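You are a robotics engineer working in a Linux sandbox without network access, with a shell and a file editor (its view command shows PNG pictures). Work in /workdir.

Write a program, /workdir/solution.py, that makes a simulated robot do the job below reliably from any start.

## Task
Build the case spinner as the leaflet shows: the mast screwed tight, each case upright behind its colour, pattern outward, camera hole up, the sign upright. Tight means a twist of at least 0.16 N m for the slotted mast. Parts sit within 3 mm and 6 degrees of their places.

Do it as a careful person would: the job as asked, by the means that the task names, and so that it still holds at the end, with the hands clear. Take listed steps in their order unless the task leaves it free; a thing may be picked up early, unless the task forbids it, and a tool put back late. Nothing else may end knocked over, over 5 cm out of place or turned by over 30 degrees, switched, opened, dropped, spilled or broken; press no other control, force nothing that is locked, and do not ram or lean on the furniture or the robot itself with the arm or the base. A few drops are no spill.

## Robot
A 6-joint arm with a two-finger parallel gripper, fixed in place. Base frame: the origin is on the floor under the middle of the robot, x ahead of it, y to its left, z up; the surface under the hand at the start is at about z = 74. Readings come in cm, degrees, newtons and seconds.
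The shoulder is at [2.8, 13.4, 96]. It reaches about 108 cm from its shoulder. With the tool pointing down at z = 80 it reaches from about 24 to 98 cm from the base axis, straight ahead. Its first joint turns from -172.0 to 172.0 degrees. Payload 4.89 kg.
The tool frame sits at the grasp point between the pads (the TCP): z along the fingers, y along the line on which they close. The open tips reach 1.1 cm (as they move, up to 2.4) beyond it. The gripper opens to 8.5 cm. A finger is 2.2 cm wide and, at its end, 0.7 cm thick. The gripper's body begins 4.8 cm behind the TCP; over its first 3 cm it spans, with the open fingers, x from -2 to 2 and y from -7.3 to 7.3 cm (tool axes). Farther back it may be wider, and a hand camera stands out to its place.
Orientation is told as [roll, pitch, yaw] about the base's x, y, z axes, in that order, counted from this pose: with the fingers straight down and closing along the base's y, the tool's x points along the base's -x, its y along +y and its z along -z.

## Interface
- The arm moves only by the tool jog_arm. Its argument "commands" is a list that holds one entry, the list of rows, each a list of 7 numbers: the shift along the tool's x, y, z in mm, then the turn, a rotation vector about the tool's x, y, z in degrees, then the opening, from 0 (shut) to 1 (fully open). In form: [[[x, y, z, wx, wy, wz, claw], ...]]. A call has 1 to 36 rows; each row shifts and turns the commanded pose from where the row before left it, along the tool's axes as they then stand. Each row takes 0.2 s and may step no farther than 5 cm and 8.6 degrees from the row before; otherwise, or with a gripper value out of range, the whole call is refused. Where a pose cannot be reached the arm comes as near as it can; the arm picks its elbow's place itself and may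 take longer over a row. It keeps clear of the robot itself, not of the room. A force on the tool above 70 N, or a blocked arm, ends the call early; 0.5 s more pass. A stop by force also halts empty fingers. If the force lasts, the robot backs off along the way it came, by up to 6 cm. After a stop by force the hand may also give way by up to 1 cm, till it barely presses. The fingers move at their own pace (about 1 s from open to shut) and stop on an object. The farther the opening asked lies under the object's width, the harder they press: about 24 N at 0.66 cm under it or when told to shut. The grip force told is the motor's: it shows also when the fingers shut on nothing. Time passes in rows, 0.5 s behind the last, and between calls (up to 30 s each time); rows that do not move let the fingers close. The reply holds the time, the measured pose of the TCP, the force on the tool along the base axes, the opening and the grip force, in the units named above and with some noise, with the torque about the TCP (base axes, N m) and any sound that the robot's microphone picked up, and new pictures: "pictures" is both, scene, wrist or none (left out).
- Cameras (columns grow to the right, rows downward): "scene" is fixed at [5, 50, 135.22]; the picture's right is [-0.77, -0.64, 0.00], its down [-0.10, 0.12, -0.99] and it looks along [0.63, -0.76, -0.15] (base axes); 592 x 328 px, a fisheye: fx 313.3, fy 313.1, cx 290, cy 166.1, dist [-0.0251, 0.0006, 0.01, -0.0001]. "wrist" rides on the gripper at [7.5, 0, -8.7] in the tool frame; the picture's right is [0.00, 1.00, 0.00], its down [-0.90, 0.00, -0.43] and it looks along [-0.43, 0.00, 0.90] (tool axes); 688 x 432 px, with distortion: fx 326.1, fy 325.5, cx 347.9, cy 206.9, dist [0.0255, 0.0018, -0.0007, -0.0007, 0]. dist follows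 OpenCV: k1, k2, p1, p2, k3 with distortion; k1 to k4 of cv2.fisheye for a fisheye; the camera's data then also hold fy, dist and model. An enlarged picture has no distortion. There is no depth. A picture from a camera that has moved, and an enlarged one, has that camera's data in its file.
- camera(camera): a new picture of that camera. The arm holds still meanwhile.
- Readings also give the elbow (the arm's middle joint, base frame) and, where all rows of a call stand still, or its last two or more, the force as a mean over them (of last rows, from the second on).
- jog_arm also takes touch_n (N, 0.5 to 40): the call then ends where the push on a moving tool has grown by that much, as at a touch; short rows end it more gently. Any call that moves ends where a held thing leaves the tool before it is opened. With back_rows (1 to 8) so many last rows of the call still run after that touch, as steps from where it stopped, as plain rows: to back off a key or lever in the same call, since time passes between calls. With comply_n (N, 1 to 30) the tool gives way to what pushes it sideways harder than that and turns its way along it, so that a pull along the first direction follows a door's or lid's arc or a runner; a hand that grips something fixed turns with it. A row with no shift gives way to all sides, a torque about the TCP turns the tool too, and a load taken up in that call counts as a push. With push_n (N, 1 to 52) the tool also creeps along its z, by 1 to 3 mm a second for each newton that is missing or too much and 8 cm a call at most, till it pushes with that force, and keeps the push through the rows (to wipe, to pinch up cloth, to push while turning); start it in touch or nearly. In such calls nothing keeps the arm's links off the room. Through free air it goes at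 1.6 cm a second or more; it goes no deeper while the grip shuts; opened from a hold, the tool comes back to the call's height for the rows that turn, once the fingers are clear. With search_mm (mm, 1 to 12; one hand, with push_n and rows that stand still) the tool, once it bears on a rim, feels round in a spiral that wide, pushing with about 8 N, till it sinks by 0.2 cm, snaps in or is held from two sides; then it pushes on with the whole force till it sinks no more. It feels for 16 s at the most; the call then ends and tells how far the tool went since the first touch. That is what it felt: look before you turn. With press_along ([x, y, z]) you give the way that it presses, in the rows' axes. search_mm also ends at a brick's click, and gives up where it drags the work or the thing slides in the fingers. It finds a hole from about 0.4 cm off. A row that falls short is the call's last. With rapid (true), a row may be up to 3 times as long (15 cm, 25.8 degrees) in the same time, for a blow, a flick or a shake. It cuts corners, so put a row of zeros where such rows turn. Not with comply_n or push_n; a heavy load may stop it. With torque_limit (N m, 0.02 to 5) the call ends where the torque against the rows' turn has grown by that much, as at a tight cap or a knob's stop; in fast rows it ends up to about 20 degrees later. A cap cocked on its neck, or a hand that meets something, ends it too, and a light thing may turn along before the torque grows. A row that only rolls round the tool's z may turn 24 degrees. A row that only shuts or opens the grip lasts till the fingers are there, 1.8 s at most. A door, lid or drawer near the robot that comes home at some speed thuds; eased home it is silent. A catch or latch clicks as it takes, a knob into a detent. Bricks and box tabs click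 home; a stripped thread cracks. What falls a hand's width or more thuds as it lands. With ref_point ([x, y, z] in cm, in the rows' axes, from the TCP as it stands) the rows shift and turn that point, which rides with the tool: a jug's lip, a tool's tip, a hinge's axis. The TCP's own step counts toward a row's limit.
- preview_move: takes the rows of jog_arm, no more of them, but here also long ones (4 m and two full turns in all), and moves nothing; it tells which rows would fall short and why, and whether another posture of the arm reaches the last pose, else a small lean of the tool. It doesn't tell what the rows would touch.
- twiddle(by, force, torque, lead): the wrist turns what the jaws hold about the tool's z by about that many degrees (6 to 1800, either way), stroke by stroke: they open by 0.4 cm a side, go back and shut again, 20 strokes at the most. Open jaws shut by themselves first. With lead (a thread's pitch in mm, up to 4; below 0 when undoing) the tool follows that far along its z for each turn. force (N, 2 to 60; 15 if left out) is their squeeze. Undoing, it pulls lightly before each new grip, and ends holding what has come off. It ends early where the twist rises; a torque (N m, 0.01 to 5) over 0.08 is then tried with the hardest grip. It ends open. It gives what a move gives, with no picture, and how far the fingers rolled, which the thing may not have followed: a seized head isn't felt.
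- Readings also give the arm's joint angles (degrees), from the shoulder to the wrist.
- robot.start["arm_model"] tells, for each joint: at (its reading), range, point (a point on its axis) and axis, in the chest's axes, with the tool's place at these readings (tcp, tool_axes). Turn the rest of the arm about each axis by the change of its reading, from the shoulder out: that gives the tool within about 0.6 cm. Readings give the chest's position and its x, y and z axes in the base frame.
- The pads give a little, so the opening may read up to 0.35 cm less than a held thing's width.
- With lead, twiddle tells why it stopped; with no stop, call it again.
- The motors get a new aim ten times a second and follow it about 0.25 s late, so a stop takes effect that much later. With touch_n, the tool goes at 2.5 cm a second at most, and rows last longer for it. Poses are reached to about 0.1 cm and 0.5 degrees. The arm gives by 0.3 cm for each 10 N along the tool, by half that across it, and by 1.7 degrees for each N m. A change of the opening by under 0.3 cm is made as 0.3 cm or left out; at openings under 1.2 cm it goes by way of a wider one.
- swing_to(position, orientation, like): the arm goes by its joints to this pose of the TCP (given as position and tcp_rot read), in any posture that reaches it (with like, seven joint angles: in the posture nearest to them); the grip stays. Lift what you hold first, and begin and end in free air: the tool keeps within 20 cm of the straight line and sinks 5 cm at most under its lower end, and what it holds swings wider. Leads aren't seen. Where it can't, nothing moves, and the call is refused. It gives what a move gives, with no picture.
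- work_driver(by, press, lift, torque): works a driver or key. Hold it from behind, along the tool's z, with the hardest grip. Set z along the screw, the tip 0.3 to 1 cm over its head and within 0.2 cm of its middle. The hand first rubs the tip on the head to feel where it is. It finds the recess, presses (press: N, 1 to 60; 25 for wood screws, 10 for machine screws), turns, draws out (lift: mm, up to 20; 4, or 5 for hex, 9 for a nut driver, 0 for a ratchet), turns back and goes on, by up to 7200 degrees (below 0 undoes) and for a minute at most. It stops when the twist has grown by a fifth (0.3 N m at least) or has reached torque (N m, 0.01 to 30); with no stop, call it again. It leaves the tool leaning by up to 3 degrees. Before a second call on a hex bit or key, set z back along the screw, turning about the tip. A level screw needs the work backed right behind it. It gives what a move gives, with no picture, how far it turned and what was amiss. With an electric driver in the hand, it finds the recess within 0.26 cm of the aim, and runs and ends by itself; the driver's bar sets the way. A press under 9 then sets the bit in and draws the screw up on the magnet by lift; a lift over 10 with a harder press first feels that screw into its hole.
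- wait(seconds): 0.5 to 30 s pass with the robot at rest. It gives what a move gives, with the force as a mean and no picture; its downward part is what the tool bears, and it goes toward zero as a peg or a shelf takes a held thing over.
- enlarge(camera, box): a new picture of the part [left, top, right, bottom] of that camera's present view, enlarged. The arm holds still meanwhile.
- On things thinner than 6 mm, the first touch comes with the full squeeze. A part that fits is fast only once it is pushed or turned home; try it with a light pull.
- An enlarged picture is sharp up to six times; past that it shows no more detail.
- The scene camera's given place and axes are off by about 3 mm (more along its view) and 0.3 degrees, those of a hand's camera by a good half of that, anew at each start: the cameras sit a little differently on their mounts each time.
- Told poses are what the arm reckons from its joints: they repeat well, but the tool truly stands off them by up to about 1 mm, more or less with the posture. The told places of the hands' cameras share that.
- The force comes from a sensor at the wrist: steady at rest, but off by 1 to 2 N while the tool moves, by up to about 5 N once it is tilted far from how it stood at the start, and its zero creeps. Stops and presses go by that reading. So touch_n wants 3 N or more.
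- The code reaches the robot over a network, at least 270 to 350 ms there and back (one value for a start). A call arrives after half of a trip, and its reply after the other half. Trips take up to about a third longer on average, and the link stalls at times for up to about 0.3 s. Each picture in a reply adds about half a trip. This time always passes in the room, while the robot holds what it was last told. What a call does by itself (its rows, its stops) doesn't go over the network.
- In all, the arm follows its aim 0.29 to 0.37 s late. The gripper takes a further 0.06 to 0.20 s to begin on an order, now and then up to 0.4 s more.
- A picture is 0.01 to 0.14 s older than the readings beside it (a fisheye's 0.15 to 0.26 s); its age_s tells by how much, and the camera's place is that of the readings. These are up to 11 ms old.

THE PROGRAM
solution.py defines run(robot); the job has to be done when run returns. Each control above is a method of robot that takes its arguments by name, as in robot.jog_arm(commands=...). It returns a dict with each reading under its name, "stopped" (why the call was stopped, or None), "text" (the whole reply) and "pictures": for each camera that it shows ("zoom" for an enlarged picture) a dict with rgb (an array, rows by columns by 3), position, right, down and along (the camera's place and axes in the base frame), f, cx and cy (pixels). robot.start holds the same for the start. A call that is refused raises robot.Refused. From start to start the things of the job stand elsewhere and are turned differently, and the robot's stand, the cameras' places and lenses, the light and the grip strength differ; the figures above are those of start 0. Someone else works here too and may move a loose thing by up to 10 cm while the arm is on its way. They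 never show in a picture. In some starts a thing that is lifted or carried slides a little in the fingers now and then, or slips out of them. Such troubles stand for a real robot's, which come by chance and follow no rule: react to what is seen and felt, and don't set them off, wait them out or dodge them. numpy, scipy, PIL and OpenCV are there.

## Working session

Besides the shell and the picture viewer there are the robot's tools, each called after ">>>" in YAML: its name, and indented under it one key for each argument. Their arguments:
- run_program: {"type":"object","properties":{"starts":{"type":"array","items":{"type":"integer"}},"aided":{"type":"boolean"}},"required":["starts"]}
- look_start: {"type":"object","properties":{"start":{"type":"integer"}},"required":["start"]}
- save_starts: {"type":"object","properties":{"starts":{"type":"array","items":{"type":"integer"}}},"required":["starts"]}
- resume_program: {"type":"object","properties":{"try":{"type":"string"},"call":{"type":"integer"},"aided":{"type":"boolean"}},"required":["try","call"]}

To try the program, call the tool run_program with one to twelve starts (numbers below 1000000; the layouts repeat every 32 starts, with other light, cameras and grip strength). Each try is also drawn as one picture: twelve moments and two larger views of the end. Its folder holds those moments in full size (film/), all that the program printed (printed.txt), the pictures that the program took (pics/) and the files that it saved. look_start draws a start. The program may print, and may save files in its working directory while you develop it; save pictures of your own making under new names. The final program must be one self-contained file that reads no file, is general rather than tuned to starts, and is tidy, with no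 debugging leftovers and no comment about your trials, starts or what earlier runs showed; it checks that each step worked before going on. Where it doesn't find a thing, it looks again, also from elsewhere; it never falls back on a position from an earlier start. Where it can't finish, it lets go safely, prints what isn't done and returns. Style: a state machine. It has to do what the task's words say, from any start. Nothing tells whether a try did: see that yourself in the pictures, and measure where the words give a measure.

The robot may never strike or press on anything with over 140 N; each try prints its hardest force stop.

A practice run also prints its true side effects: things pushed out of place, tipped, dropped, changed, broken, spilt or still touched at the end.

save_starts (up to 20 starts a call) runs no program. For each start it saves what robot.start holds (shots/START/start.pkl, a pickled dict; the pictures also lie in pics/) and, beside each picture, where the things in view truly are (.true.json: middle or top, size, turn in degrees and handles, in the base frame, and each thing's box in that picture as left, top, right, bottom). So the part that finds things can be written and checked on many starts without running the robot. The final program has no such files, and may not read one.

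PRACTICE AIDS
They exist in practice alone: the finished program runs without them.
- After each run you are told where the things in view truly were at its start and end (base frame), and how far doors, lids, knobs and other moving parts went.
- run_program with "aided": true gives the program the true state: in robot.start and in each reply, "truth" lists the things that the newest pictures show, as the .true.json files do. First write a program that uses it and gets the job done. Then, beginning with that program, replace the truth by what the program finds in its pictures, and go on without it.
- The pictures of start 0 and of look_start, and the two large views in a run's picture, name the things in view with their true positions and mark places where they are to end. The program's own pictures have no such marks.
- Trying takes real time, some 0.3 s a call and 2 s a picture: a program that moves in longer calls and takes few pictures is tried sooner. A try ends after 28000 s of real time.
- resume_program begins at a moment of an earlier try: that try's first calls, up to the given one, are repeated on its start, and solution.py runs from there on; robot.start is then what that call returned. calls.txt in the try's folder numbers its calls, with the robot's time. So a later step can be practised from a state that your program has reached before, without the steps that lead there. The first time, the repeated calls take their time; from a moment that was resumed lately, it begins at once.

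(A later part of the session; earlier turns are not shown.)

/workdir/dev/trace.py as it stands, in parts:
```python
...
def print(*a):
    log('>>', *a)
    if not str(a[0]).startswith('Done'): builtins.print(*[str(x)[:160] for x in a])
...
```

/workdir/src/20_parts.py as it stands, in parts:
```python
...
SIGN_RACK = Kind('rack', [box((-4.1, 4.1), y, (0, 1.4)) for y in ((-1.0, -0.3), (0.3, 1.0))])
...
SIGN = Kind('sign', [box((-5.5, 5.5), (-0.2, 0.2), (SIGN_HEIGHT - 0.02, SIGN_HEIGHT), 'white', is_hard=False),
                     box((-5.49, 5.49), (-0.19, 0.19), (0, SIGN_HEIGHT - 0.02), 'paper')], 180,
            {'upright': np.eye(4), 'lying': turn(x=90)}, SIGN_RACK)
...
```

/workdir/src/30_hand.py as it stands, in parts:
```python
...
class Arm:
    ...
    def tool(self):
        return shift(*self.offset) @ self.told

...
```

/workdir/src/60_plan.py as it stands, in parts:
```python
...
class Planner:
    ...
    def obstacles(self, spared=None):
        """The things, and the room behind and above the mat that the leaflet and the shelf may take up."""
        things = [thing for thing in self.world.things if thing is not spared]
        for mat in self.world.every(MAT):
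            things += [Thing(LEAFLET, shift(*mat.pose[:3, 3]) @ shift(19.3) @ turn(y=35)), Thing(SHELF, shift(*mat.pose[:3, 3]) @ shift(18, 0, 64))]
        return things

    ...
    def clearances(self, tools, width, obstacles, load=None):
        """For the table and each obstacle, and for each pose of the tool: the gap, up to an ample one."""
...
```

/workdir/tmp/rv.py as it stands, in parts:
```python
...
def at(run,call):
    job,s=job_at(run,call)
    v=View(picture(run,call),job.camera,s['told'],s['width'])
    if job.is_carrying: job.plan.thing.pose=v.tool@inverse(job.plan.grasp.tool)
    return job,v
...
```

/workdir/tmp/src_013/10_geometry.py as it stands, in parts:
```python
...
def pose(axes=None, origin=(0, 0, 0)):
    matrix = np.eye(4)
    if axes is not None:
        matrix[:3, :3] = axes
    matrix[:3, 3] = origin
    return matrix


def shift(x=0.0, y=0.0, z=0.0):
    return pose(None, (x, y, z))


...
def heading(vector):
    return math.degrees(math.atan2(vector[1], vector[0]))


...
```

```bash
cd /workdir && cat src/70_job.py
```

```text
# --------------------------------------------------------------------------
# The job
# --------------------------------------------------------------------------

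TWIST = 0.25            # N m, with a margin over the 0.16 that count as tight
MOST_SETBACKS = 8
# Views of the table as (point seen, from the mat's middle; yaw; tilt; distance):
SURVEY_VIEWS = (((-6, 28), 0, 30, 42), ((-4, 26), -90, 10, 42), ((-2, -4), -90, 10, 42), ((-6, -8), 0, 30, 42),
                ((-6, -34), 0, 30, 42), ((-4, -20), 90, 10, 42), ((0, -40), 90, 20, 42))
FOOT_VIEWS = (((0, 0), 130, 12, 30), ((0, 0), 45, 25, 30), ((0, 0), -45, 25, 40), ((0, 0), -130, 12, 30))
# Where a part is tried next if it does not go in:
CASE_NUDGES = [shift(x, y) for x, y in ((0, 0), (0, 0.15), (0, -0.15), (0.4, 0), (-0.4, 0), (0, 0.3), (0, -0.3))]
SIGN_NUDGES = [turn(z=angle) for angle in (0, 0, 1.5, -1.5, 3, -3)]


class Step:
    """A part's place on the part of an earlier step, and how far above that place it is lined up."""

    def __init__(self, name, kind, base, place, rise, turns=(0,)):
        self.name, self.kind, self.base, self.place, self.rise, self.turns = name, kind, base, place, rise, turns
        self.part = None

    def seats(self):
        return [self.base.part.pose @ self.place @ turn(z=angle) for angle in self.turns]

    def nearest_seat(self, where):
        seats = self.seats()
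        if len(seats) > 2:
            return seats[0] @ turn(z=heading((inverse(seats[0]) @ where)[:3, 0]))
        return min(seats, key=lambda seat: gap(seat, where)[1])


def leaflet_stages():
    """The leaflet's pictures in their order; the steps within one may come in any order."""
    def on_post(kind, height):
        return Step(f'the {kind.name} on the post', kind, foot, shift(z=height), STUD_TOP + 1.0 - height, range(0, 360, 30))

    foot = Step('the foot on the mat', FOOT, None, None, 0)
    ring, disc = on_post(RING, FOOT_TOP), on_post(DISC, FOOT_TOP + RING_HEIGHT)
    collar, mast = on_post(COLLAR, FOOT_TOP + RING_HEIGHT + DISC_HEIGHT), on_post(MAST, SHOULDER)
    holders = [Step(f'the holder behind {colour}', HOLDER, disc,
                    turn(z=90 * side) @ shift(PEG_CIRCLE, 0, DISC_PLATE) @ turn(z=90), PEG_HEIGHT + 1.2)
               for side, colour in enumerate(COLOURS)]
    cases = [Step(f'the {colour} case in its holder', CASES[colour], holder, shift(z=HOLDER_FLOOR),
                  HOLDER_HEIGHT - HOLDER_FLOOR + 0.8) for colour, holder in zip(COLOURS, holders)]
    sign = Step('the sign in the slot', SIGN, mast, shift(z=MAST_HEIGHT - SLOT_DEPTH), SLOT_DEPTH + 1.0, (0, 180))
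    return [[foot], [ring], [disc], [collar], [mast], holders, cases, [sign]]


class State(enum.Enum):
    """Each state's value names the method of Job that does its work and gives the next state."""
    SURVEY = 'survey'
    CHOOSE = 'choose'
    SEARCH = 'search'
    REACH = 'reach'
    TAKE = 'take'
    CARRY = 'carry'
    LOWER = 'lower'
    TIGHTEN = 'tighten'
    RELEASE = 'release'
    CHECK = 'check'
    REVIEW = 'review'
    RECOVER = 'recover'
    GIVE_UP = 'give_up'
    END = 'end'


class Job:
    """The state machine."""

    def __init__(self, robot):
        self.robot, self.arm, self.world = robot, Arm(robot), World()
        self.planner = Planner(self.world, self.arm.kinematics)
        self.camera = Camera(robot.start['pictures']['wrist'], self.arm.told)
        self.stages = leaflet_stages()
        self.steps = [step for stage in self.stages for step in stage]
        self.step = None        # the step at hand; none while a part is only moved aside
        self.plan = None
        self.is_carrying = False
        self.way_out = None     # the free pose from which the hand went in close
        self.setbacks = 0

    def run(self):
        state = State.SURVEY
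        while state is not State.END:
            try:
                state = getattr(self, state.value)()
            except (Trouble, self.robot.Refused) as trouble:
                print(f'Trouble in state {state.name}: {trouble}')
                self.setbacks += 1
                if state is State.GIVE_UP:
                    state = State.END
                else:
                    state = State.RECOVER if self.setbacks < MOST_SETBACKS else State.GIVE_UP

    # Means that the states share

    def due(self):
        """The open steps of the first stage that is not finished."""
        return next(filter(None, ([step for step in stage if step.part is None] for stage in self.stages)), [])

    def go(self, *waypoints, **options):
        why = self.arm.move(*waypoints, **options)
        self.check_grip()
        if why:
            raise Trouble(f'the arm was stopped: {why}')

    def check_grip(self):
        if self.is_carrying:
            thing, grasp = self.plan.thing, self.plan.grasp
            thing.pose = self.arm.tool @ inverse(grasp.tool)
            if self.arm.width < 0.5 * grasp.width or 'left the tool' in self.arm.reading['text']:
                self.is_carrying, thing.is_lost = False, True
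                raise Trouble(f'the {thing.kind.name} slipped out of the fingers')

    def travel(self, goal):
        if self.is_carrying:
            thing, grasp = self.plan.thing, self.plan.grasp
            self.go(*self.planner.route(self.arm.aim, goal, grasp.width, thing, grasp), stride=2.5, swing=6.0)
        else:
            self.go(*self.planner.route(self.arm.aim, goal, max(self.arm.width, self.arm.opening)))

    def look(self):
        view = View(self.robot.camera(camera='wrist')['pictures']['wrist'], self.camera, self.arm.told, self.arm.width)
        self.arm.agree_with(view.tool)
        return view

    def look_from(self, sights):
        """Views for each (point, yaw, tilt, distance) that the arm can look along."""
        views = []
        for sight in sights:
            tool = self.planner.viewpoint(*sight, self.camera)
            if tool is not None:
                self.travel(tool)
                self.arm.set_opening(FULL_OPENING)
                views.append(self.look())
        if not views:
            raise Trouble('there is no place to look from')
        return views

    def look_round(self, point, yaws, distance=28):
        side = 1 if self.arm.kinematics.attitude(self.arm.aim)[2] > 0 else -1
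        return self.look_from([(point, side * yaw, 28, distance) for yaw in yaws])

    def look_over_mat(self, sights):
        middle = self.world.the(MAT).middle
        return self.look_from([(middle + (*spot, 1.6), *angles) for spot, *angles in sights])

    def let_go(self):
        """Opens the fingers and lifts them off the part."""
        self.is_carrying, self.way_out = False, shift(z=APPROACH) @ self.arm.aim
        self.arm.set_opening(max(self.arm.opening, self.plan.grasp.opening))
        self.go(shift(z=2) @ self.arm.aim, stride=1.0)
        self.go(self.way_out, stride=2.5)
        self.way_out = None

    def measure_grip(self, view):
        """Finds the part in the hand; one that has slid in the fingers is from now on held as it is."""
        plan, thing = self.plan, self.plan.thing
        guesses = [Thing(thing.kind, view.tool @ turn(y=swing) @ inverse(plan.grasp.tool)) for swing in (0, -10, 10)]
        firm = self.world.fit(guesses[0], [view], GRIPPED, thing, frame=view.tool, reaches=(0.4, 0.2, 0.1))
        slid = max((self.world.fit(guess, [view], SWUNG if thing.kind.rack is CASE_RACK else SLID, thing, frame=view.tool,
                                   reaches=(1.5, 0.8, 0.4, 0.2, 0.1)) for guess in guesses), key=lambda fit: fit.all_round)
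        thing.pose = firm.pose
        if slid.all_round > max(firm.all_round + 0.1, WELL_SEEN):
            thing.pose, plan.grasp.tool = slid.pose, inverse(slid.pose) @ view.tool
            if self.step and self.planner.cost_at(thing, plan.grasp, plan.goal, plan.rise) == math.inf:
                raise Trouble(f'the {thing.kind.name} cannot be put in as it is held')

    def follow_goal(self, view):
        """Brings the place of the step at hand up to date."""
        base = self.step.base.part
        place = inverse(base.pose) @ self.plan.goal
        if self.step.kind is not DISC and not self.world.follow_spinner([view]):
            raise Trouble('the spinner is not where it was')
        if base.kind is MAST:
            self.world.follow(base, [view], BUILT_IN, reaches=(0.5, 0.25, 0.12))
        self.plan.goal = base.pose @ place

    def line_up(self, nudge):
        """Measures the part in the hand and its place in one picture, and moves it right above that."""
        for _ in range(3):
            view = self.look()
            self.measure_grip(view)
            if self.step:
                self.follow_goal(view)
            now, wanted = self.plan.thing.pose, shift(z=self.plan.rise) @ self.plan.goal @ nudge
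            distance, angle = gap(now, wanted)
            if angle < 0.7:
                wanted[:3, :3] = now[:3, :3]
            self.go(wanted @ inverse(now) @ self.arm.aim, stride=1.0, swing=3.0)
            if distance < 0.3 and angle < 1.5:
                return

    def height(self):
        """How far the part in the hand is above its goal."""
        self.check_grip()
        return self.plan.thing.pose[2, 3] - self.plan.goal[2, 3]

    def way_down(self):
        """Waypoints from the lined-up pose to just under the goal; a case passes the holder's tall wall at a distance."""
        top, aside = self.arm.aim, -0.3 * self.plan.goal[:3, 1]
        ways = [aside, aside - 2.0 * UP, -2.8 * UP] if self.step and self.step.base.kind is HOLDER else []
        return [shift(*way) @ top for way in ways + [-(self.plan.rise + 0.6) * UP]]

    def sits(self, step, thing, views):
        """Tells whether views show a part in a step's place."""
        seat = step.nearest_seat(thing.pose)
        fit = self.world.fit(Thing(thing.kind, seat), views, SEATED, thing, frame=seat, reaches=(0.8, 0.4, 0.2, 0.12))
        x, y, z = (inverse(seat) @ fit.pose)[:3, 3]
        return fit.support >= WELL_SEEN and math.hypot(x, y) < 0.25 and z < 0.3 and gap(seat, fit.pose)[1] < 5.5

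    def reopen(self, step):
        """Makes a step due again, and those that build on it."""
        print(f'No longer in its place: {step.name}')
        step.part.base, step.part.is_lost, step.part = None, True, None
        for later in self.steps:
            if later.base is step and later.part:
                self.reopen(later)

    # The states

    def survey(self):
        """Finds the mat, learns the camera's errors from the foot and the disc, and finds the parts."""
        world = self.world
        for x, y in ((62, 11), (66, -15), (66, 37), (52, 11), (78, 11)):
            if not world.every(MAT):
                views = self.look_from([(np.array([x, y, TABLE_TOP]), 0, 24, 55)])
                self.camera.learn_tint(views[0])
                world.search(MAT, views, (45, -50), (100, 70), least=0.3)
        wide, near = self.look_over_mat(SURVEY_VIEWS), self.look_over_mat(FOOT_VIEWS)
        self.camera.learn_mount(wide + near)
        world.search_table([FOOT, DISC], wide)
        for thing in map(world.the, (MAT, FOOT, DISC)):
            thing.pose = world.grounded(thing, thing).pose
        adjust([world.the(FOOT), world.the(DISC)], wide + near, world.things, LEVEL, camera=self.camera)
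        world.follow(world.the(MAT), wide, LEVEL)
        world.search_table(world.missing(), wide)
        world.find_peg(wide + near)
        self.steps[0].part = world.the(FOOT)
        return State.CHOOSE

    def choose(self):
        """Plans the easiest of the steps that are due, or else a move that makes one of them possible."""
        if not self.due():
            return State.REVIEW
        pairs = [(step, thing) for step in self.due() for thing in self.world.loose(step.kind)]
        if not pairs or any(thing.is_lost for thing in self.world.things):
            return State.SEARCH
        options = [(plan, step) for step, thing in pairs
                   for plan in itertools.islice(self.planner.plans(thing, step.seats(), step.rise), 1)]
        if options:
            self.plan, self.step = min(options, key=lambda option: option[0].cost)
            return State.REACH
        for step, thing in pairs:
            self.plan, self.step = self.planner.detour(thing, step.seats(), step.rise), None
            if self.plan:
                return State.REACH
        raise Trouble(f'there is no way to put {self.due()[0].name}')

    def search(self):
        """Looks for lost parts round where they were, and then all over the table."""
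        world = self.world
        for thing in [thing for thing in world.things if thing.is_lost]:
            spot = np.array([*thing.middle[:2], TABLE_TOP + 2])
            views = self.look_from([(spot, yaw, tilt, 40) for yaw, tilt in ((-80, 20), (0, 30), (80, 20))])
            world.search(thing.kind, views, spot[:2] - 18, spot[:2] + 18)
        if world.missing():
            world.search_table(world.missing(), self.look_over_mat(SURVEY_VIEWS))
        world.things = [thing for thing in world.things if not thing.is_lost]
        if world.missing():
            raise Trouble(f'the {world.missing()[0].name} cannot be found')
        return State.CHOOSE

    def reach(self):
        """Brings the hand over the part, and makes sure that it lies as it was planned."""
        thing, grasp = self.plan.thing, self.plan.grasp
        planned = thing.pose
        hover = planned @ grasp.tool @ shift(z=-APPROACH)
        yaw = self.arm.kinematics.attitude(hover)[2]
        views = self.look_from([(thing.middle, yaw - math.copysign(70, yaw), 28, 28)])
        if self.planner.clearances([hover], FULL_OPENING, self.planner.obstacles()).min() < 1.5:
            self.arm.set_opening(grasp.opening)
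        self.travel(hover)
        views.append(self.look())
        fit = self.world.settle(thing, views)
        if fit.support < WELL_SEEN or self.world.fit(fit.thing, views[-1:], SEATED, thing, reaches=(0.2,)).support < 0.3:
            thing.is_lost = True
            raise Trouble(f'the {thing.kind.name} is not where it was')
        thing.pose = fit.pose
        if np.linalg.norm(carry(planned, thing.kind.corners) - carry(thing.pose, thing.kind.corners), axis=1).max() > 0.7:
            return State.CHOOSE
        return State.TAKE

    def take(self):
        """Puts the fingers round the part, looks whether it is still there, shuts them and lifts it."""
        thing, grasp = self.plan.thing, self.plan.grasp
        tool = thing.pose @ grasp.tool
        self.way_out = tool @ shift(z=-APPROACH)
        self.arm.set_opening(grasp.opening)
        self.go(self.way_out, tool @ shift(z=-7), stride=2.0)
        if self.arm.feel(tool, force=6):
            raise Trouble(f'the fingers met something on their way to the {thing.kind.name}')
        view = self.look()
        if not self.world.follow(thing, [view], AT_HAND, reaches=(0.5, 0.25, 0.12)):
            thing.is_lost = True
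            raise Trouble(f'the {thing.kind.name} is not between the fingers')
        self.arm.set_opening(0.0)
        if self.arm.width < 0.5 * grasp.width or abs(self.arm.width - grasp.width) > 0.45:
            raise Trouble(f'the fingers did not shut on the {thing.kind.name}')
        off = inverse(view.tool) @ thing.pose @ grasp.tool
        grasp.tool = grasp.tool @ shift(-off[0, 3], 0, -off[2, 3])
        self.is_carrying, self.way_out = True, None
        self.go(shift(z=4.5) @ self.arm.aim, stride=0.8)
        return State.CARRY

    def carry(self):
        self.travel(shift(z=self.plan.rise) @ self.plan.goal @ self.plan.grasp.tool)
        return State.LOWER

    def lower(self):
        """Lowers the part till it bears on something; where that is not yet its place, it feels round or tries again."""
        thing, kind = self.plan.thing, self.plan.thing.kind
        is_case, is_on_post = kind.rack is CASE_RACK, self.step is not None and self.step.base.kind is FOOT
        home = 0.9 if is_case or kind is MAST else 0.45
        for attempt, nudge in enumerate(CASE_NUDGES if is_case else SIGN_NUDGES if kind is SIGN else [np.eye(4)] * 4):
            self.line_up(nudge)
            self.way_out = self.arm.aim
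            self.arm.feel(*self.way_down(), force=4 if kind.rack else 6, stride=0.2)
            if self.height() > home and not is_case and (is_on_post or (self.step and attempt > 0)):
                self.arm.press_down(12, 3)
            if self.height() < home:
                return State.TIGHTEN if is_on_post and kind is MAST else State.RELEASE
            self.go(self.way_out, stride=1.0)
        raise Trouble(f'the {thing.kind.name} does not go into its place')

    def tighten(self):
        """Turns the mast down its thread until the twist has risen to what is asked."""
        self.is_carrying, self.way_out = False, None
        self.plan.thing.pose = self.plan.goal
        for _ in range(4):
            self.arm.call('twiddle', by=1800, force=20, torque=TWIST, lead=THREAD_PITCH)
            self.arm.opening, why = self.arm.width, self.arm.reading['stopped']
            if why:
                break
        if 'rose to the torque' not in str(why):
            self.let_go()
            raise Trouble(f'the mast did not get tight: {why}')
        return State.RELEASE

    def release(self):
        self.plan.thing.pose = self.plan.goal
        self.let_go()
        return State.CHECK if self.step else State.CHOOSE

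    def check(self):
        """Looks from two sides, and if need be from more, whether the part sits in its place."""
        thing, step, foot = self.plan.thing, self.step, self.world.the(FOOT)
        stand, point = foot.pose, carry(thing.pose, (0, 0, 1.5 * thing.kind.half[2]))
        thing.base = step.base.part
        for yaws in ((55, -55), (100, 0, -100)):
            views = self.look_round(point, yaws)
            self.world.follow_spinner(views)
            if self.sits(step, thing, views):
                break
        else:
            thing.base, thing.is_lost = None, True
            raise Trouble(f'{step.name} is not as it should be')
        if thing.kind is MAST:
            thing.pose = thing.pose @ turn(z=slot_heading(views, thing.pose @ shift(z=MAST_HEIGHT)))
        if gap(stand, foot.pose)[0] < 0.25:
            self.world.move(foot, stand)    # as it was measured from right above, which is truer
        step.part = thing
        print(f'Done: {step.name}')
        self.world.check_loose_things(views)
        return State.CHOOSE

    def review(self):
        """Looks whether what was built still holds; a step whose part is gone from its place becomes due again."""
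        doubted = [step for step in self.steps[1:] if step.part]
        for yaws in ((70, -70), (110, 0, -110)):
            views = self.look_round(self.world.the(FOOT).middle + 6 * UP, yaws, 36)
            if not self.world.follow_spinner(views):
                raise Trouble('the spinner cannot be made out')
            doubted = [step for step in doubted if self.world.is_gone(step.part, views)]
            if not doubted:
                break
        for step in doubted:
            if step.part:
                self.reopen(step)
        if self.due():
            return State.CHOOSE
        print('The case spinner is built.')
        return State.END

    def recover(self):
        """Backs the hand away; a part that it still holds is set down."""
        if self.steps[0].part is None:
            return State.SURVEY
        way_out, self.way_out = self.way_out, None
        if not self.is_carrying and self.arm.opening == 0:
            self.arm.set_opening(self.plan.grasp.opening)
        if way_out is not None:
            self.go(way_out, stride=1.0)
        if self.is_carrying:
            self.plan, self.step = self.planner.way_back(self.plan.thing, self.plan.grasp), None
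            return State.CARRY
        return State.CHOOSE

    def give_up(self):
        """Says what is not done, stands what the hand holds on whatever is under it, and lifts the hand clear."""
        print('Not done:', ', '.join(step.name for step in self.steps if step.part is None))
        if self.is_carrying:
            self.arm.feel(shift(z=TABLE_TOP + 2 - self.arm.aim[2, 3]) @ self.arm.aim, force=4)
        if self.plan:
            self.let_go()
        return State.END


def run(robot):
    Job(robot).run()
```

```bash
cd /workdir && cat dev/trace.py dev/snap.py dev/truth.py devbuild.sh build.py tmp/rv.py tmp/st.py tmp/p1.py
```

```text
np.set_printoptions(suppress=True, linewidth=220, precision=2)
DEV = dict(calls=0, truth=[], snaps=[], job=None, indent='')
def log(*a):
    with open('log.txt', 'a') as f: builtins.print(*a, file=f)
def print(*a):
    log('>>', *a)
    if not str(a[0]).startswith('Done'): builtins.print(*[str(x)[:160] for x in a])
def dump(tag, **more):
    DEV['snaps'].append(dict(tag=tag, call=DEV['calls'], **more, **snapshot(DEV['job'])))
    with open('snaps.pkl', 'ab') as f: pickle.dump(DEV['snaps'].pop(), f)
KNOWN = ('joints allow', 'joints allow a turn', 'fingers rolled', 'taken', 'time', 'position', 'tcp_rot', 'wrist_', 'width', 'grasp_force', 'joint angles', 'elbow', 'chest', 'mean force', 'stop', 'strokes', 'picture', 'wrist', 'truth')
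class Proxy:
    def __init__(s, robot): s.robot, s.start, s.Refused = robot, robot.start, robot.Refused
    def __getattr__(s, name):
        def f(**k):
            r = getattr(s.robot, name)(**k); DEV['calls'] += 1
            if r.get('truth') and r.get('pictures'): DEV['truth'] = r['truth']
            if r.get('stopped') or name not in ('jog_arm', 'camera', 'enlarge') or 'touch_n' in k or 'push_n' in k:
                log(f"    [{DEV['calls']}] {name} t={r['time']:.0f} p={r['position']} F={r['wrist_force']} w={r['width']}", (r.get('stopped') or '').replace('the force on the tool changed by as much as was asked', 'TOUCH').split('; the commanded')[0][:200],
                    [l for l in r['text'].split('\n') if l.strip() and not l.strip().startswith(KNOWN)] or '')
            elif any(l.strip() and not l.strip().startswith(KNOWN) for l in r['text'].split('\n')): log(f"    [{DEV['calls']}]", [l[:200] for l in r['text'].split('\n') if l.strip() and not l.strip().startswith(KNOWN)])
            return r
        return f
def terr(thing):
    t = nearest_truth(thing, DEV['truth'])
    if not t or thing.kind is MAT: return ''
    ref = [x for x in DEV['truth'] if x['name'] == 'spinner foot']
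    dy = '' if thing.kind.period == 0 else ' dyaw %.1f' % wrap(heading(thing.pose[:3, 0]) - t['yaw'] - (90 if thing.kind is DISC else 0))
    return f"err {thing.middle - t['centre']}{dy} tilt {angle_between(thing.pose[:3, 2], UP):.1f}/{t['tilt']}"
def _wrap_state(name):
    inner = getattr(Job, name)
    def f(job):
        log(f"{name.upper()} call={DEV['calls']} t={job.arm.reading['time']:.0f} cpu={_time.process_time():.0f}")
        dump(name)
        try: r = inner(job)
        except (Trouble, job.robot.Refused): raise
        except Exception: log(traceback.format_exc()); raise
        if name == 'choose' and r is State.REACH:
            p = job.plan; tool = p.thing.pose @ p.grasp.tool
            log(f"  plan {job.step.name if job.step else 'DETOUR ' + p.thing.kind.name} cost={p.cost:.1f} from {p.thing.middle} {p.thing.rest} att={job.arm.kinematics.attitude(tool)} to att={job.arm.kinematics.attitude(p.goal @ p.grasp.tool)} tcp={p.grasp.tool[:3, 3]} w={p.grasp.width} open={p.grasp.opening:.1f}")
        if name == 'take': log(f'  width {job.arm.width}')
        if name in ('survey', 'search'):
            log('  missing', [k.name for k in job.world.missing()], 'cam', job.camera.error[:3, 3], rotation_vector(job.camera.error[:3, :3]))
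        return r
    setattr(Job, name, f)
for _s in State:
    if _s is not State.END: _wrap_state(_s.value)
_look = Job.look
def look(job, *a, **k):
    v = _look(job, *a, **k); dump('look'); return v
Job.look = look
_fit = World.fit
NAMES = {id(v): k for k, v in globals().items() if isinstance(v, tuple) and len(v) == 6 and k.isupper()}
def fit(world, thing, views, spread, *a, **o):
    import sys
    f = _fit(world, thing, views, spread, *a, **o); caller = sys._getframe(1).f_code.co_name
    if caller in ('follow', 'follow_spinner', 'reach', 'sits') or (caller == 'is_gone' and f.count > 30 and f.support < 0.45):
        fr = o.get('frame', thing.pose); d = inverse(fr) @ f.pose @ inverse(thing.pose) @ fr
        log(f"  fit[{DEV['calls']}] {thing.kind.name} {NAMES.get(id(spread))} {'SITS ' * (caller == 'sits')}{'GONE? ' * (caller == 'is_gone')}s={f.support:.2f} n={f.count} d={d[:3, 3]} r={rotation_vector(d[:3, :3]).round(1)} {terr(f.thing)}")
    if 'frame' in o and caller != 'sits': DEV.setdefault('grips', []).append(f)
    return f
World.fit = fit
_grip = Job.measure_grip
def measure_grip(job, view):
    DEV['grips'] = []; p = job.plan; nominal = Thing(p.thing.kind, view.tool @ inverse(p.grasp.tool)); before = p.grasp.tool
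    try: _grip(job, view)
    finally:
        firm, slid = DEV['grips'][0], max(DEV['grips'][1:], key=lambda f: f.all_round)
        rel = lambda f: (lambda d: f"{f.all_round:.2f} d={d[:3, 3]} r={rotation_vector(d[:3, :3]).round(1)}")(inverse(view.tool) @ f.pose @ inverse(nominal.pose) @ view.tool)
        t = nearest_truth(nominal, DEV['truth'])
        tr = '' if not t else f"true {(t['centre'] - nominal.middle) @ view.tool[:3, :3]} tilt {t['tilt']}"
        log(f"  grip[{DEV['calls']}] w={job.arm.width} firm {rel(firm)} | {'SLID' if p.grasp.tool is not before else 'slid'} {rel(slid)} | {tr}")
Job.measure_grip = measure_grip
_height = Job.height
def height(job):
    r = _height(job)
    if DEV.get('h') != DEV['calls']: log(f'  height {r:.2f} off={(job.plan.thing.pose - job.plan.goal)[:2, 3]}')
    DEV['h'] = DEV['calls']; return r
Job.height = height
_slot = slot_heading
def slot_heading(views, top):
    r = _slot(views, top); t = [x for x in DEV['truth'] if x['name'] == 'slotted mast']
    log(f"  slot {wrap(2 * (r + heading(top[:3, 0]))) / 2:.1f} true {t and t[0]['yaw']}"); return r
_take = Job.take
def take(job):
    log('  at pick:', terr(job.plan.thing)); return _take(job)
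Job.take = take
RESUME = None
def run(robot):
    job = DEV['job'] = Job(Proxy(robot))
    if RESUME:
        import base64
        s = pickle.loads(base64.b64decode(RESUME)); restore(job, s); DEV['calls'] = s['call']
        job.survey = lambda: State(s['tag'])
    job.run()
    log(f"END t={job.arm.reading['time']:.0f} cpu={_time.process_time():.0f} setbacks={job.setbacks}")

import pickle, builtins, time as _time, traceback
KINDS = dict(mat=MAT, foot=FOOT, ring=RING, collar=COLLAR, disc=DISC, mast=MAST, holder=HOLDER, peg=MAST_PEG, crack=CASE_RACK, srack=SIGN_RACK, sign=SIGN, **CASES)
def kind_key(k): return [n for n in KINDS if KINDS[n] is k][0]
def snapshot(job):
    T = job.world.things
    ix = lambda t: T.index(t) if t in T else None
    p = job.plan
    return dict(things=[(kind_key(t.kind), t.pose.copy(), ix(t.base), t.is_lost) for t in T], parts=[ix(s.part) for s in job.steps],
                cam=(job.camera.mount, job.camera.error, job.camera.tint), carrying=job.is_carrying, way_out=job.way_out, step=job.steps.index(job.step) if job.step else None,
                plan=None if p is None or ix(p.thing) is None else (ix(p.thing), dict(vars(p.grasp)), p.goal, p.rise, p.cost),
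                arm=(job.arm.aim, job.arm.offset, job.arm.opening), told=job.arm.told, width=job.arm.width, time=job.arm.reading['time'])
def restore(job, s):
    T = job.world.things; T[:] = [Thing(KINDS[k], p) for k, p, _, _ in s['things']]
    for t, (_, _, b, lost) in zip(T, s['things']): t.base, t.is_lost = (None if b is None else T[b]), lost
    for st, i in zip(job.steps, s['parts']): st.part = None if i is None else T[i]
    job.camera.mount, job.camera.error, job.camera.tint = s['cam']
    job.is_carrying, job.way_out, job.step = s['carrying'], s['way_out'], None if s['step'] is None else job.steps[s['step']]
    if s['plan']:
        g = Grasp.__new__(Grasp); vars(g).update(s['plan'][1]); job.plan = Plan(T[s['plan'][0]], g, *s['plan'][2:])
    job.arm.aim, job.arm.offset, job.arm.opening = s['arm']

def truth_thing(t):
    """Thing from a truth record (dev only)"""
    n, c, yaw, tilt = t['name'], np.array(t['centre'], float), t.get('yaw', 0), t.get('tilt', 0)
    if n == 'spinner foot': return Thing(FOOT, shift(c[0], c[1], 74.8))
    if n == 'spinner work mat': return Thing(MAT, shift(c[0], c[1], 74.0))
    kind = {'wide bearing ring': RING, 'small collar': COLLAR, 'spinner disc': DISC, 'slotted mast': MAST, 'case holder': HOLDER, 'shop sign': SIGN}.get(n)
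    if n.endswith(' case'):
        kind = CASES[n.split()[0]]; R = turn(z=yaw) @ turn(x=tilt - 90)
    elif kind is None: return None
    elif kind is DISC: R = turn(z=yaw + 90)
    else: R = turn(z=yaw)
    return Thing(kind, shift(*c) @ R @ shift(*-kind.centre)) if (tilt < 3 or n.endswith(' case')) else None

TRUE_NAMES = {'ring': 'wide bearing ring', 'collar': 'small collar', 'disc': 'spinner disc', 'mast': 'slotted mast', 'holder': 'case holder', 'sign': 'shop sign', 'foot': 'spinner foot', 'mat': 'spinner work mat', 'blue case': 'blue dragon case', 'pink case': 'pink dotted case', 'green case': 'green star case', 'orange case': 'orange flower case'}
def nearest_truth(thing, truth):
    c = [t for t in truth if t['name'] == TRUE_NAMES.get(thing.kind.name)]
    return min(c, key=lambda t: math.dist(t['centre'], thing.middle)) if c else None
#!/bin/sh
cd /workdir && python build.py dev/truth.py dev/snap.py dev/trace.py "$@"
"""python build.py [extra dev files]: joins src/*.py (and the extras) into solution.py"""
import glob, sys
parts = sorted(glob.glob('/workdir/src/*.py')) + sys.argv[1:]
open('/workdir/solution.py', 'w').write(''.join(open(p).read() for p in parts))
exec(open('/workdir/tmp/common.py').read()); exec(open('/workdir/dev/snap.py').read())
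import json,os,functools
class Rb:
    class Refused(Exception): pass
    start=pickle.load(open('/workdir/shots/0/start.pkl','rb'))
@functools.cache
def snaps(run):
    out=[]
    with open(f'/workdir/runs/{run}/snaps.pkl','rb') as f:
        while True:
            try: out.append(pickle.load(f))
            except EOFError: return out
def picture(run,call):
    P=sorted((p for p in glob.glob(f'/workdir/runs/{run}/pics/*.png') if '/000_' not in p),key=lambda p:int(os.path.basename(p).split('_')[0]))
    L=[s['call'] for s in snaps(run) if s['tag']=='look']
    p=P[L.index(call)-len(L)]
    d=json.load(open(p[:-4]+'.json')); d['rgb']=cv2.imread(p)[...,::-1]
    return d
def job_at(run,call,tag='look'):
    s=[s for s in snaps(run) if s['call']==call and s['tag']==tag][0]
    job=Job(Rb()); restore(job,s); return job,s
def at(run,call):
    job,s=job_at(run,call)
    v=View(picture(run,call),job.camera,s['told'],s['width'])
    if job.is_carrying: job.plan.thing.pose=v.tool@inverse(job.plan.grasp.tool)
    return job,v
def looks(run,tag):
    """calls of looks made in a state"""
    out=[]; cur=None
    for s in snaps(run):
        if s['tag']!='look': cur=s['tag']
        elif cur==tag: out.append(s['call'])
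    return out
if __name__=='__main__':
    sc=int(sys.argv[1]); ims=[]
    for a in sys.argv[2:]:
        run,call=a.split(':'); raw=call.endswith('r'); job,v=at(run,int(call.rstrip('r')))
        T=[t for t in job.world.things if not t.is_lost]
        im=draw(v,[] if raw else T,T,sc=sc); cv2.putText(im,a,(5,20),0,0.6,(0,255,255),2); ims.append(im)
    sheet(ims,2 if sc==1 else 1)
import sys,re,glob
"""st.py RUNPREFIX [all]: one line per step that was not plain"""
sq=lambda s: re.sub(r'\[ ','[',re.sub(' +',' ',s)).replace(' ]',']').replace('0.','.')
for d in sorted(glob.glob(f'/workdir/runs/{sys.argv[1]}*')):
    print('==',d.split('/')[-1]); cur=''; odd=False; last=''
    def flush():
        if cur and (odd or len(sys.argv)>2): print(cur)
    for l in open(d+'/log.txt'):
        l=l.rstrip()
        if l.startswith('  plan'):
            flush(); odd='DETOUR' in l; nh=0
            cur=re.sub(r'the | on the post| behind| in its holder| in the slot','',l[7:l.index(' cost')])+' c'+re.search(r'cost=(\S+)',l)[1]+(' W' if 'w=0.3' in l else '')
        elif l.startswith('TAKE'): cur+=' @'+re.search(r'call=(\d+)',l)[1]
        elif l.startswith('  grip'):
            t=re.search(r'true (\[.*?\]) tilt (\S+)',l); big=t and max(abs(float(x)) for x in t[1][1:-1].split())>0.3
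            if 'SLID' in l or big: odd=True; cur+=f" g{l[7:l.index(']')]}:"+sq(l.split('|')[1] if 'SLID' in l else '')+('true'+sq(t[1])+t[2] if t else '')
        elif l.startswith('  height'): cur+=' h'+l.split()[1]; nh+=1; odd|=nh>1
        elif 'SITS' in l:
            m=re.search(r'SITS (s=\S+) n=\d+ d=(\[.*?\]) r=(\[.*?\])',l); cur+=' '+sq(' '.join(m.groups())); odd|=float(m[1][2:])<.6
        elif 'GONE?' in l: cur+=' gone?'+l[6:l.index('SEATED')]+re.search(r's=\S+',l)[0]; odd=True
        elif l.startswith('  slot'): cur+=l[1:]
        elif 'Trouble' in l or 'No longer' in l:
            if l!=last: cur+=' !!'+l.split('state ')[-1][:60]
            last=l; odd=True
        elif l.startswith('    [') and 'heard' in l: cur+=' {'+l[5:l.index(']')]+re.search(r"heard([^']*)",l)[1]+'}'; odd=True
        elif l.startswith('END') or 'Traceback' in l or 'Error' in l: flush(); cur=''; print(l)
    flush()
exec(open('/workdir/tmp/common.py').read())
import json
class R:
    class Refused(Exception): pass
def layout(n,flip):
    st=pickle.load(open(f'/workdir/shots/{n}/start.pkl','rb'))
    T={}
    for c in ('wrist','scene'):
        for t in json.load(open(f'/workdir/shots/{n}/pics/000_{c}.true.json'))['things']: T[(t['name'],tuple(t['centre']))]=t
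    r=R(); r.start=st; job=Job(r); W=job.world
    for t in T.values():
        th=truth_thing(t)
        if th is None and t['name']=='case holder':
            Rm=turn(z=t['yaw'])@turn(x=t['tilt']*(1 if flip else -1)); th=Thing(HOLDER,shift(*t['centre'])@Rm@shift(*-HOLDER.centre))
        if th is None and t['name']=='slotted mast':
            Rm=turn(z=t.get('yaw',0)+180*flip)@turn(y=87.8); th=Thing(MAST,shift(*t['centre'])@Rm@shift(*-MAST.centre))
        if th: W.add(th)
    OFF={'pink':-20,'green':-32,'orange':20,'blue':32}
    c=[c for c in OFF if W.every(CASES[c])][0]; f=(W.the(CASES[c]).middle[:2]-(11.3,OFF[c])).round(1)
    if not W.every(FOOT): W.add(Thing(FOOT,shift(*f,74.8)))
    for c in OFF:
        if not W.every(CASES[c]): W.add(truth_thing(dict(name=c+' x case',centre=[f[0]+11.3,f[1]+OFF[c],82.3],yaw=-90,tilt=92)))
    if not W.every(MAT): W.add(Thing(MAT,shift(*W.the(FOOT).middle[:2],74)))
    W.add(Thing(MAST_PEG,W.the(FOOT).pose@shift(3.5,-14)))
    return job
if __name__=='__main__':
  for a in sys.argv[1:]:
    n=int(a.rstrip('f')); job=layout(n,a.endswith('f')); W=job.world; P=job.planner; t0=time.process_time(); out=[]
    if W.missing(): out.append('missing '+','.join(k.name for k in W.missing()))
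    W.missing=lambda:[]
    job.steps[0].part=W.the(FOOT); aim=job.arm.aim
    for i in range(25):
        try: s=job.choose()
        except Trouble as e:
            out.append('!!'+str(e))
            due=next(d for st in job.stages for d in [[x for x in st if x.part is None]] if d)
            for x in due:
                if not W.loose(x.kind): W.add(Thing(x.kind,np.eye(4)))
                th=W.loose(x.kind)[0]; th.pose=x.seats()[0]; th.base=x.base.part; x.part=th
            continue
        if s is not State.REACH: break
        p=job.plan; g=p.grasp; th=p.thing; tag=''
        hover=th.pose@g.tool@shift(z=-APPROACH)
        try:
            if len(P.route(aim,hover,g.opening))>3: tag+='r'
            if len(P.route(shift(z=4.5)@th.pose@g.tool,shift(z=p.rise)@p.goal@g.tool,g.width,th,g))>3: tag+='c'
        except Trouble: tag+='!!route'
        lean=angle_between((p.goal@g.tool)[:3,2],-UP)
        out.append(f"{'' if job.step else '~'}{th.kind.name[:2]}{p.cost:.1f}{'/%d'%round(lean) if lean>3 else ''}{tag}")
        th.pose=p.goal; aim=shift(z=APPROACH)@p.goal@g.tool
        if job.step: th.base=job.step.base.part; job.step.part=th
    print(a,f'{time.process_time()-t0:.0f}s',' '.join(out),flush=True)
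```

```bash
cd /workdir && cat tmp/common.py && grep -n -B3 -A8 '\[243\]' runs/014_start95/log.txt | cut -c1-330 | head -40; grep -n -B6 -A3 '\[289\]' runs/014_start72/log.txt | cut -c1-330
```

```text
import glob, pickle, numpy as np, cv2, sys, time
SRC=''.join(open(p).read() for p in sorted(glob.glob('/workdir/src/*.py')))
exec(compile(SRC,'src','exec'))
exec(open('/workdir/dev/truth.py').read())
STARTS=[33,35,43,45,46,54,61]
def load(s): return pickle.load(open(f'/workdir/runs/011_start{s}/data.pkl','rb'))
np.set_printoptions(suppress=True,linewidth=220,precision=2)
def views_of(D):
    S=D['shots']; cam=Camera(S['over']['pic'],S['over']['tool'])
    V={n:View(s['pic'],cam,s['tool'],s['width']) for n,s in S.items() if n!='up'}
    cam.learn_tint(V['over']); cam.learn_mount(list(V.values()))
    return cam,V
def draw(view,things,others=None,reach=0.3,sc=2):
    im=cv2.resize(np.clip(view.rgb,0,255).astype(np.uint8)[...,::-1],None,fx=sc,fy=sc,interpolation=cv2.INTER_CUBIC)
    edge=cv2.morphologyEx(cv2.resize(view.clear,None,fx=sc,fy=sc),cv2.MORPH_GRADIENT,np.ones((2,2)))>0; im[edge]=(255,255,0)
    for t in things:
        m=Match(t,view,[o for o in (others or things) if o is not t],reach)
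        if not len(m.points): continue
        for p,h in zip(view.project(carry(t.pose,m.points)),m.hits()):
            cv2.circle(im,tuple(np.round((p+.5)*sc-.5).astype(int).tolist()),1,(0,255,0) if h>.5 else (0,0,255),-1)
    return np.ascontiguousarray(im[::-1,::-1])
NOM=pose(np.array([[0,1,0],[-np.cos(np.radians(25.49)),0,-np.sin(np.radians(25.49))],[-np.sin(np.radians(25.49)),0,np.cos(np.radians(25.49))]]).T,(7.5,0,-8.7))
def zoom_view(path,tint,width=8.5):
    r=pickle.load(open(path,'rb')); p=list(r['pictures'].values())[-1]; T=told_place(p)@inverse(NOM)
    cam=Camera(p,T); cam.tint=tint; return View(p,cam,T,width),r.get('truth')
def racks(things):
    out=[]
    for t in things:
        if t.kind in CASES.values() or t.kind is SIGN:
            out.append(Thing(SIGN_RACK if t.kind is SIGN else CASE_RACK, shift(*t.pose[:2,3],74.8)@turn(z=heading(t.pose[:3,0]))))
    return out
def wire(im,view,thing,sc,col=(255,0,255)):
    im=np.ascontiguousarray(im[::-1,::-1])
    for so in thing.kind.solids:
        P=(view.project(carry(thing.pose,so.points))+.5)*sc-.5
        cv2.polylines(im,[cv2.convexHull(P.astype(np.float32)).round().astype(np.int32)],True,col,1)
    return np.ascontiguousarray(im[::-1,::-1])
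def calibrated(st):
    D=load(st); cam,V=views_of(D)
    G=[t for t in map(truth_thing,D['truth']) if t]; R=racks(G)
    f=[t for t in G if t.kind is FOOT][0]; before=f.middle
    adjust([t for t in G if t.kind in (FOOT,DISC)],list(V.values()),G+R,LEVEL,camera=cam)
    for t in G+R:
        if t.kind not in (FOOT,DISC): t.pose=shift(*(f.middle-before)*[1,1,0])@t.pose
    return D,cam,V,G,R
def crop(view,things,others,thing,size=340,sc=None,reach=.3):
    px=view.project(carry(thing.pose,thing.kind.corners)); c=(px.max(0)+px.min(0))/2; ext=(px.max(0)-px.min(0)).max()+16
    sc=sc or max(1,int(size/ext+.5)); im=draw(view,things,others,reach,sc)[::-1,::-1]
    im=np.pad(im,((1500,1500),(1500,1500),(0,0))); u,v=(np.clip(c,-100,800)*sc+1500).astype(int)
    return np.ascontiguousarray(im[v-size//2:v+size//2,u-size//2:u+size//2][::-1,::-1])
def sheet(ims,cols=4,path='/workdir/tmp/a.png'):
    while len(ims)%cols: ims.append(ims[0]*0)
    cv2.imwrite(path,np.vstack([np.hstack(ims[i:i+cols]) for i in range(0,len(ims),cols)]))
205-  fit[240] holder SEATED s=0.82 n=126 d=[ 0.02 -0.02  0.02] r=[-0.2 -1.   0.1] err [-0.01 -0.17 -0.  ] dyaw 0.1 tilt 1.1/0
206-  at pick: err [ 0.01 -0.2  -0.02] dyaw -0.0 tilt 0.0/0
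207-TAKE call=240 t=689 cpu=48
208:    [243] jog_arm t=699 p=[71.21, -17.56, 82.61] F=[-0.3, 0.8, 1.8] w=1.45 stopped in row 17: TOUCH 
209->> Trouble in state TAKE: the fingers met something on their way to the holder
210-RECOVER call=243 t=699 cpu=48
211-CHOOSE call=244 t=702 cpu=48
212-  plan the holder behind green cost=2.5 from [ 69.81 -14.7   77.78] upright att=[14.81  2.34 98.96] to att=[12.98 -7.42 60.11] tcp=[2.65 0.8  6.35] w=0.3 open=1.5
213-REACH call=244 t=702 cpu=49
214-  fit[249] holder SEATED s=0.78 n=124 d=[ 0.03 -0.02 -0.03] r=[-0.2 -0.9  0.1] err [-0.02 -0.18 -0.05] dyaw 0.3 tilt 0.9/0
215-  at pick: err [-0.01 -0.19 -0.02] dyaw 0.2 tilt 0.0/0
216-TAKE call=249 t=712 cpu=49
239-CHOOSE call=281 t=828 cpu=65
240-  plan the holder behind orange cost=2.4 from [62.91 -7.36 77.78] upright att=[  8.2  -12.56  33.08] to att=[-15.04   0.36 -91.11] tcp=[-2.65  0.8   6.35] w=0.3 open=1.5
241-REACH call=281 t=828 cpu=66
242-  fit[286] holder SEATED s=0.61 n=159 d=[ 0.06  0.01 -0.07] r=[ 1.3 -0.  -1. ] err [ 0.11 -0.25 -0.1 ] dyaw 179.5 tilt 1.3/0
243-  at pick: err [ 0.04 -0.23 -0.02] dyaw -179.4 tilt 0.0/0
244-TAKE call=286 t=839 cpu=66
245:    [289] jog_arm t=848 p=[60.01, -8.43, 82.73] F=[0.0, -1.2, 1.0] w=1.51 stopped in row 17: TOUCH 
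246->> Trouble in state TAKE: the fingers met something on their way to the holder
247-GIVE_UP call=289 t=848 cpu=66
248->> Not done: the holder behind orange, the blue case in its holder, the pink case in its holder, the orange case in its holder, the green case in its holder, the sign in the slot
```

```bash
cd /workdir && ls runs/014_start95/ runs/014_start95/film | head -40; sed -n '240,246p' runs/014_start95/calls.txt | cut -c1-250; OMP_NUM_THREADS=1 python tmp/rv.py 2 014_start95:240
```

```text
runs/014_start95/:
calls.txt
film
film.png
log.txt
pics
printed.txt
snaps.pkl
solution.py

runs/014_start95/film:
00_0s.png
01_31s.png
02_70s.png
03_95s.png
04_127s.png
05_166s.png
06_199s.png
07_249s.png
08_411s.png
09_509s.png
10_598s.png
11_726s.png
240 689.6 s camera
241 692.0 s jog_arm
242 694.3 s jog_arm
243 698.6 s jog_arm
244 701.8 s jog_arm
245 706.0 s jog_arm
246 708.2 s jog_arm
```

View /workdir/tmp/a.png

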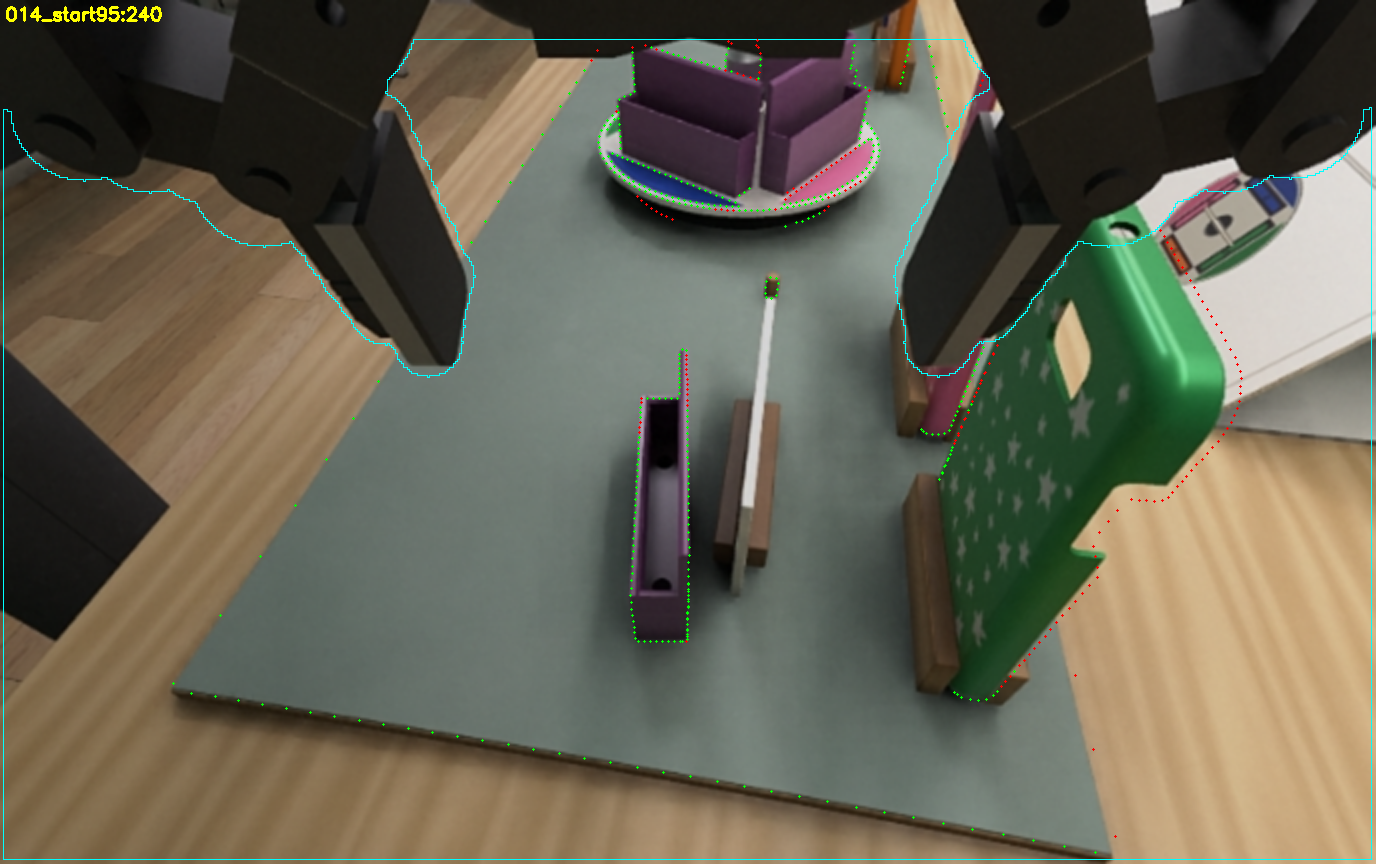

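```bash
cd /workdir && cat > tmp/q.py <<'E'
exec(open('/workdir/tmp/rv.py').read().split("if __name__")[0])
for run,call in (('014_start95',240),('014_start72',286)):
    job,v=at(run,call)
    for t in job.world.things:
        if t.kind in (SIGN,SIGN_RACK) or t is job.plan.thing: print(run,t.kind.name,t.middle,t.rest,round(heading(t.pose[:3,0]),1),t.is_lost)
    p=job.plan; tool=p.thing.pose@p.grasp.tool; obs=job.planner.obstacles(p.thing)
    g=job.planner.clearances([tool@shift(z=-d) for d in (0,1,1.5,2,3)],p.grasp.opening,obs)
    for o,r in zip([None]+obs,g):
        if r.min()<1: print(o and o.kind.name,r)
E
OMP_NUM_THREADS=1 python tmp/q.py; grep -n -i 'sign\|missing' runs/014_start95/log.txt | cut -c1-200 | head; grep -n -i 'sign\|missing' runs/014_start72/log.txt | cut -c1-200 | head
```

```text
014_start95 holder [ 69.8  -14.69  77.78] upright -80.8 False
014_start72 sign [ 78.02 -16.64  77.79] upright 89.9 False
014_start72 rack [ 78.04 -16.64  75.49] upright 89.9 False
014_start72 holder [62.91 -7.36 77.78] upright 33.1 False
3:  missing ['sign'] cam [ 0.09  0.08 -0.37] [-0.24 -0.04  0.05]
220:>> Not done: the holder behind green, the blue case in its holder, the pink case in its holder, the orange case in its holder, the green case in its holder, the sign in the slot
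3:  missing [] cam [-0.2  -0.17  0.23] [-0.03  0.22  0.17]
106:  missing [] cam [-0.2  -0.17  0.23] [-0.03  0.22  0.17]
120:  missing [] cam [-0.2  -0.17  0.23] [-0.03  0.22  0.17]
198:  missing [] cam [-0.2  -0.17  0.23] [-0.03  0.22  0.17]
248:>> Not done: the holder behind orange, the blue case in its holder, the pink case in its holder, the orange case in its holder, the green case in its holder, the sign in the slot
```

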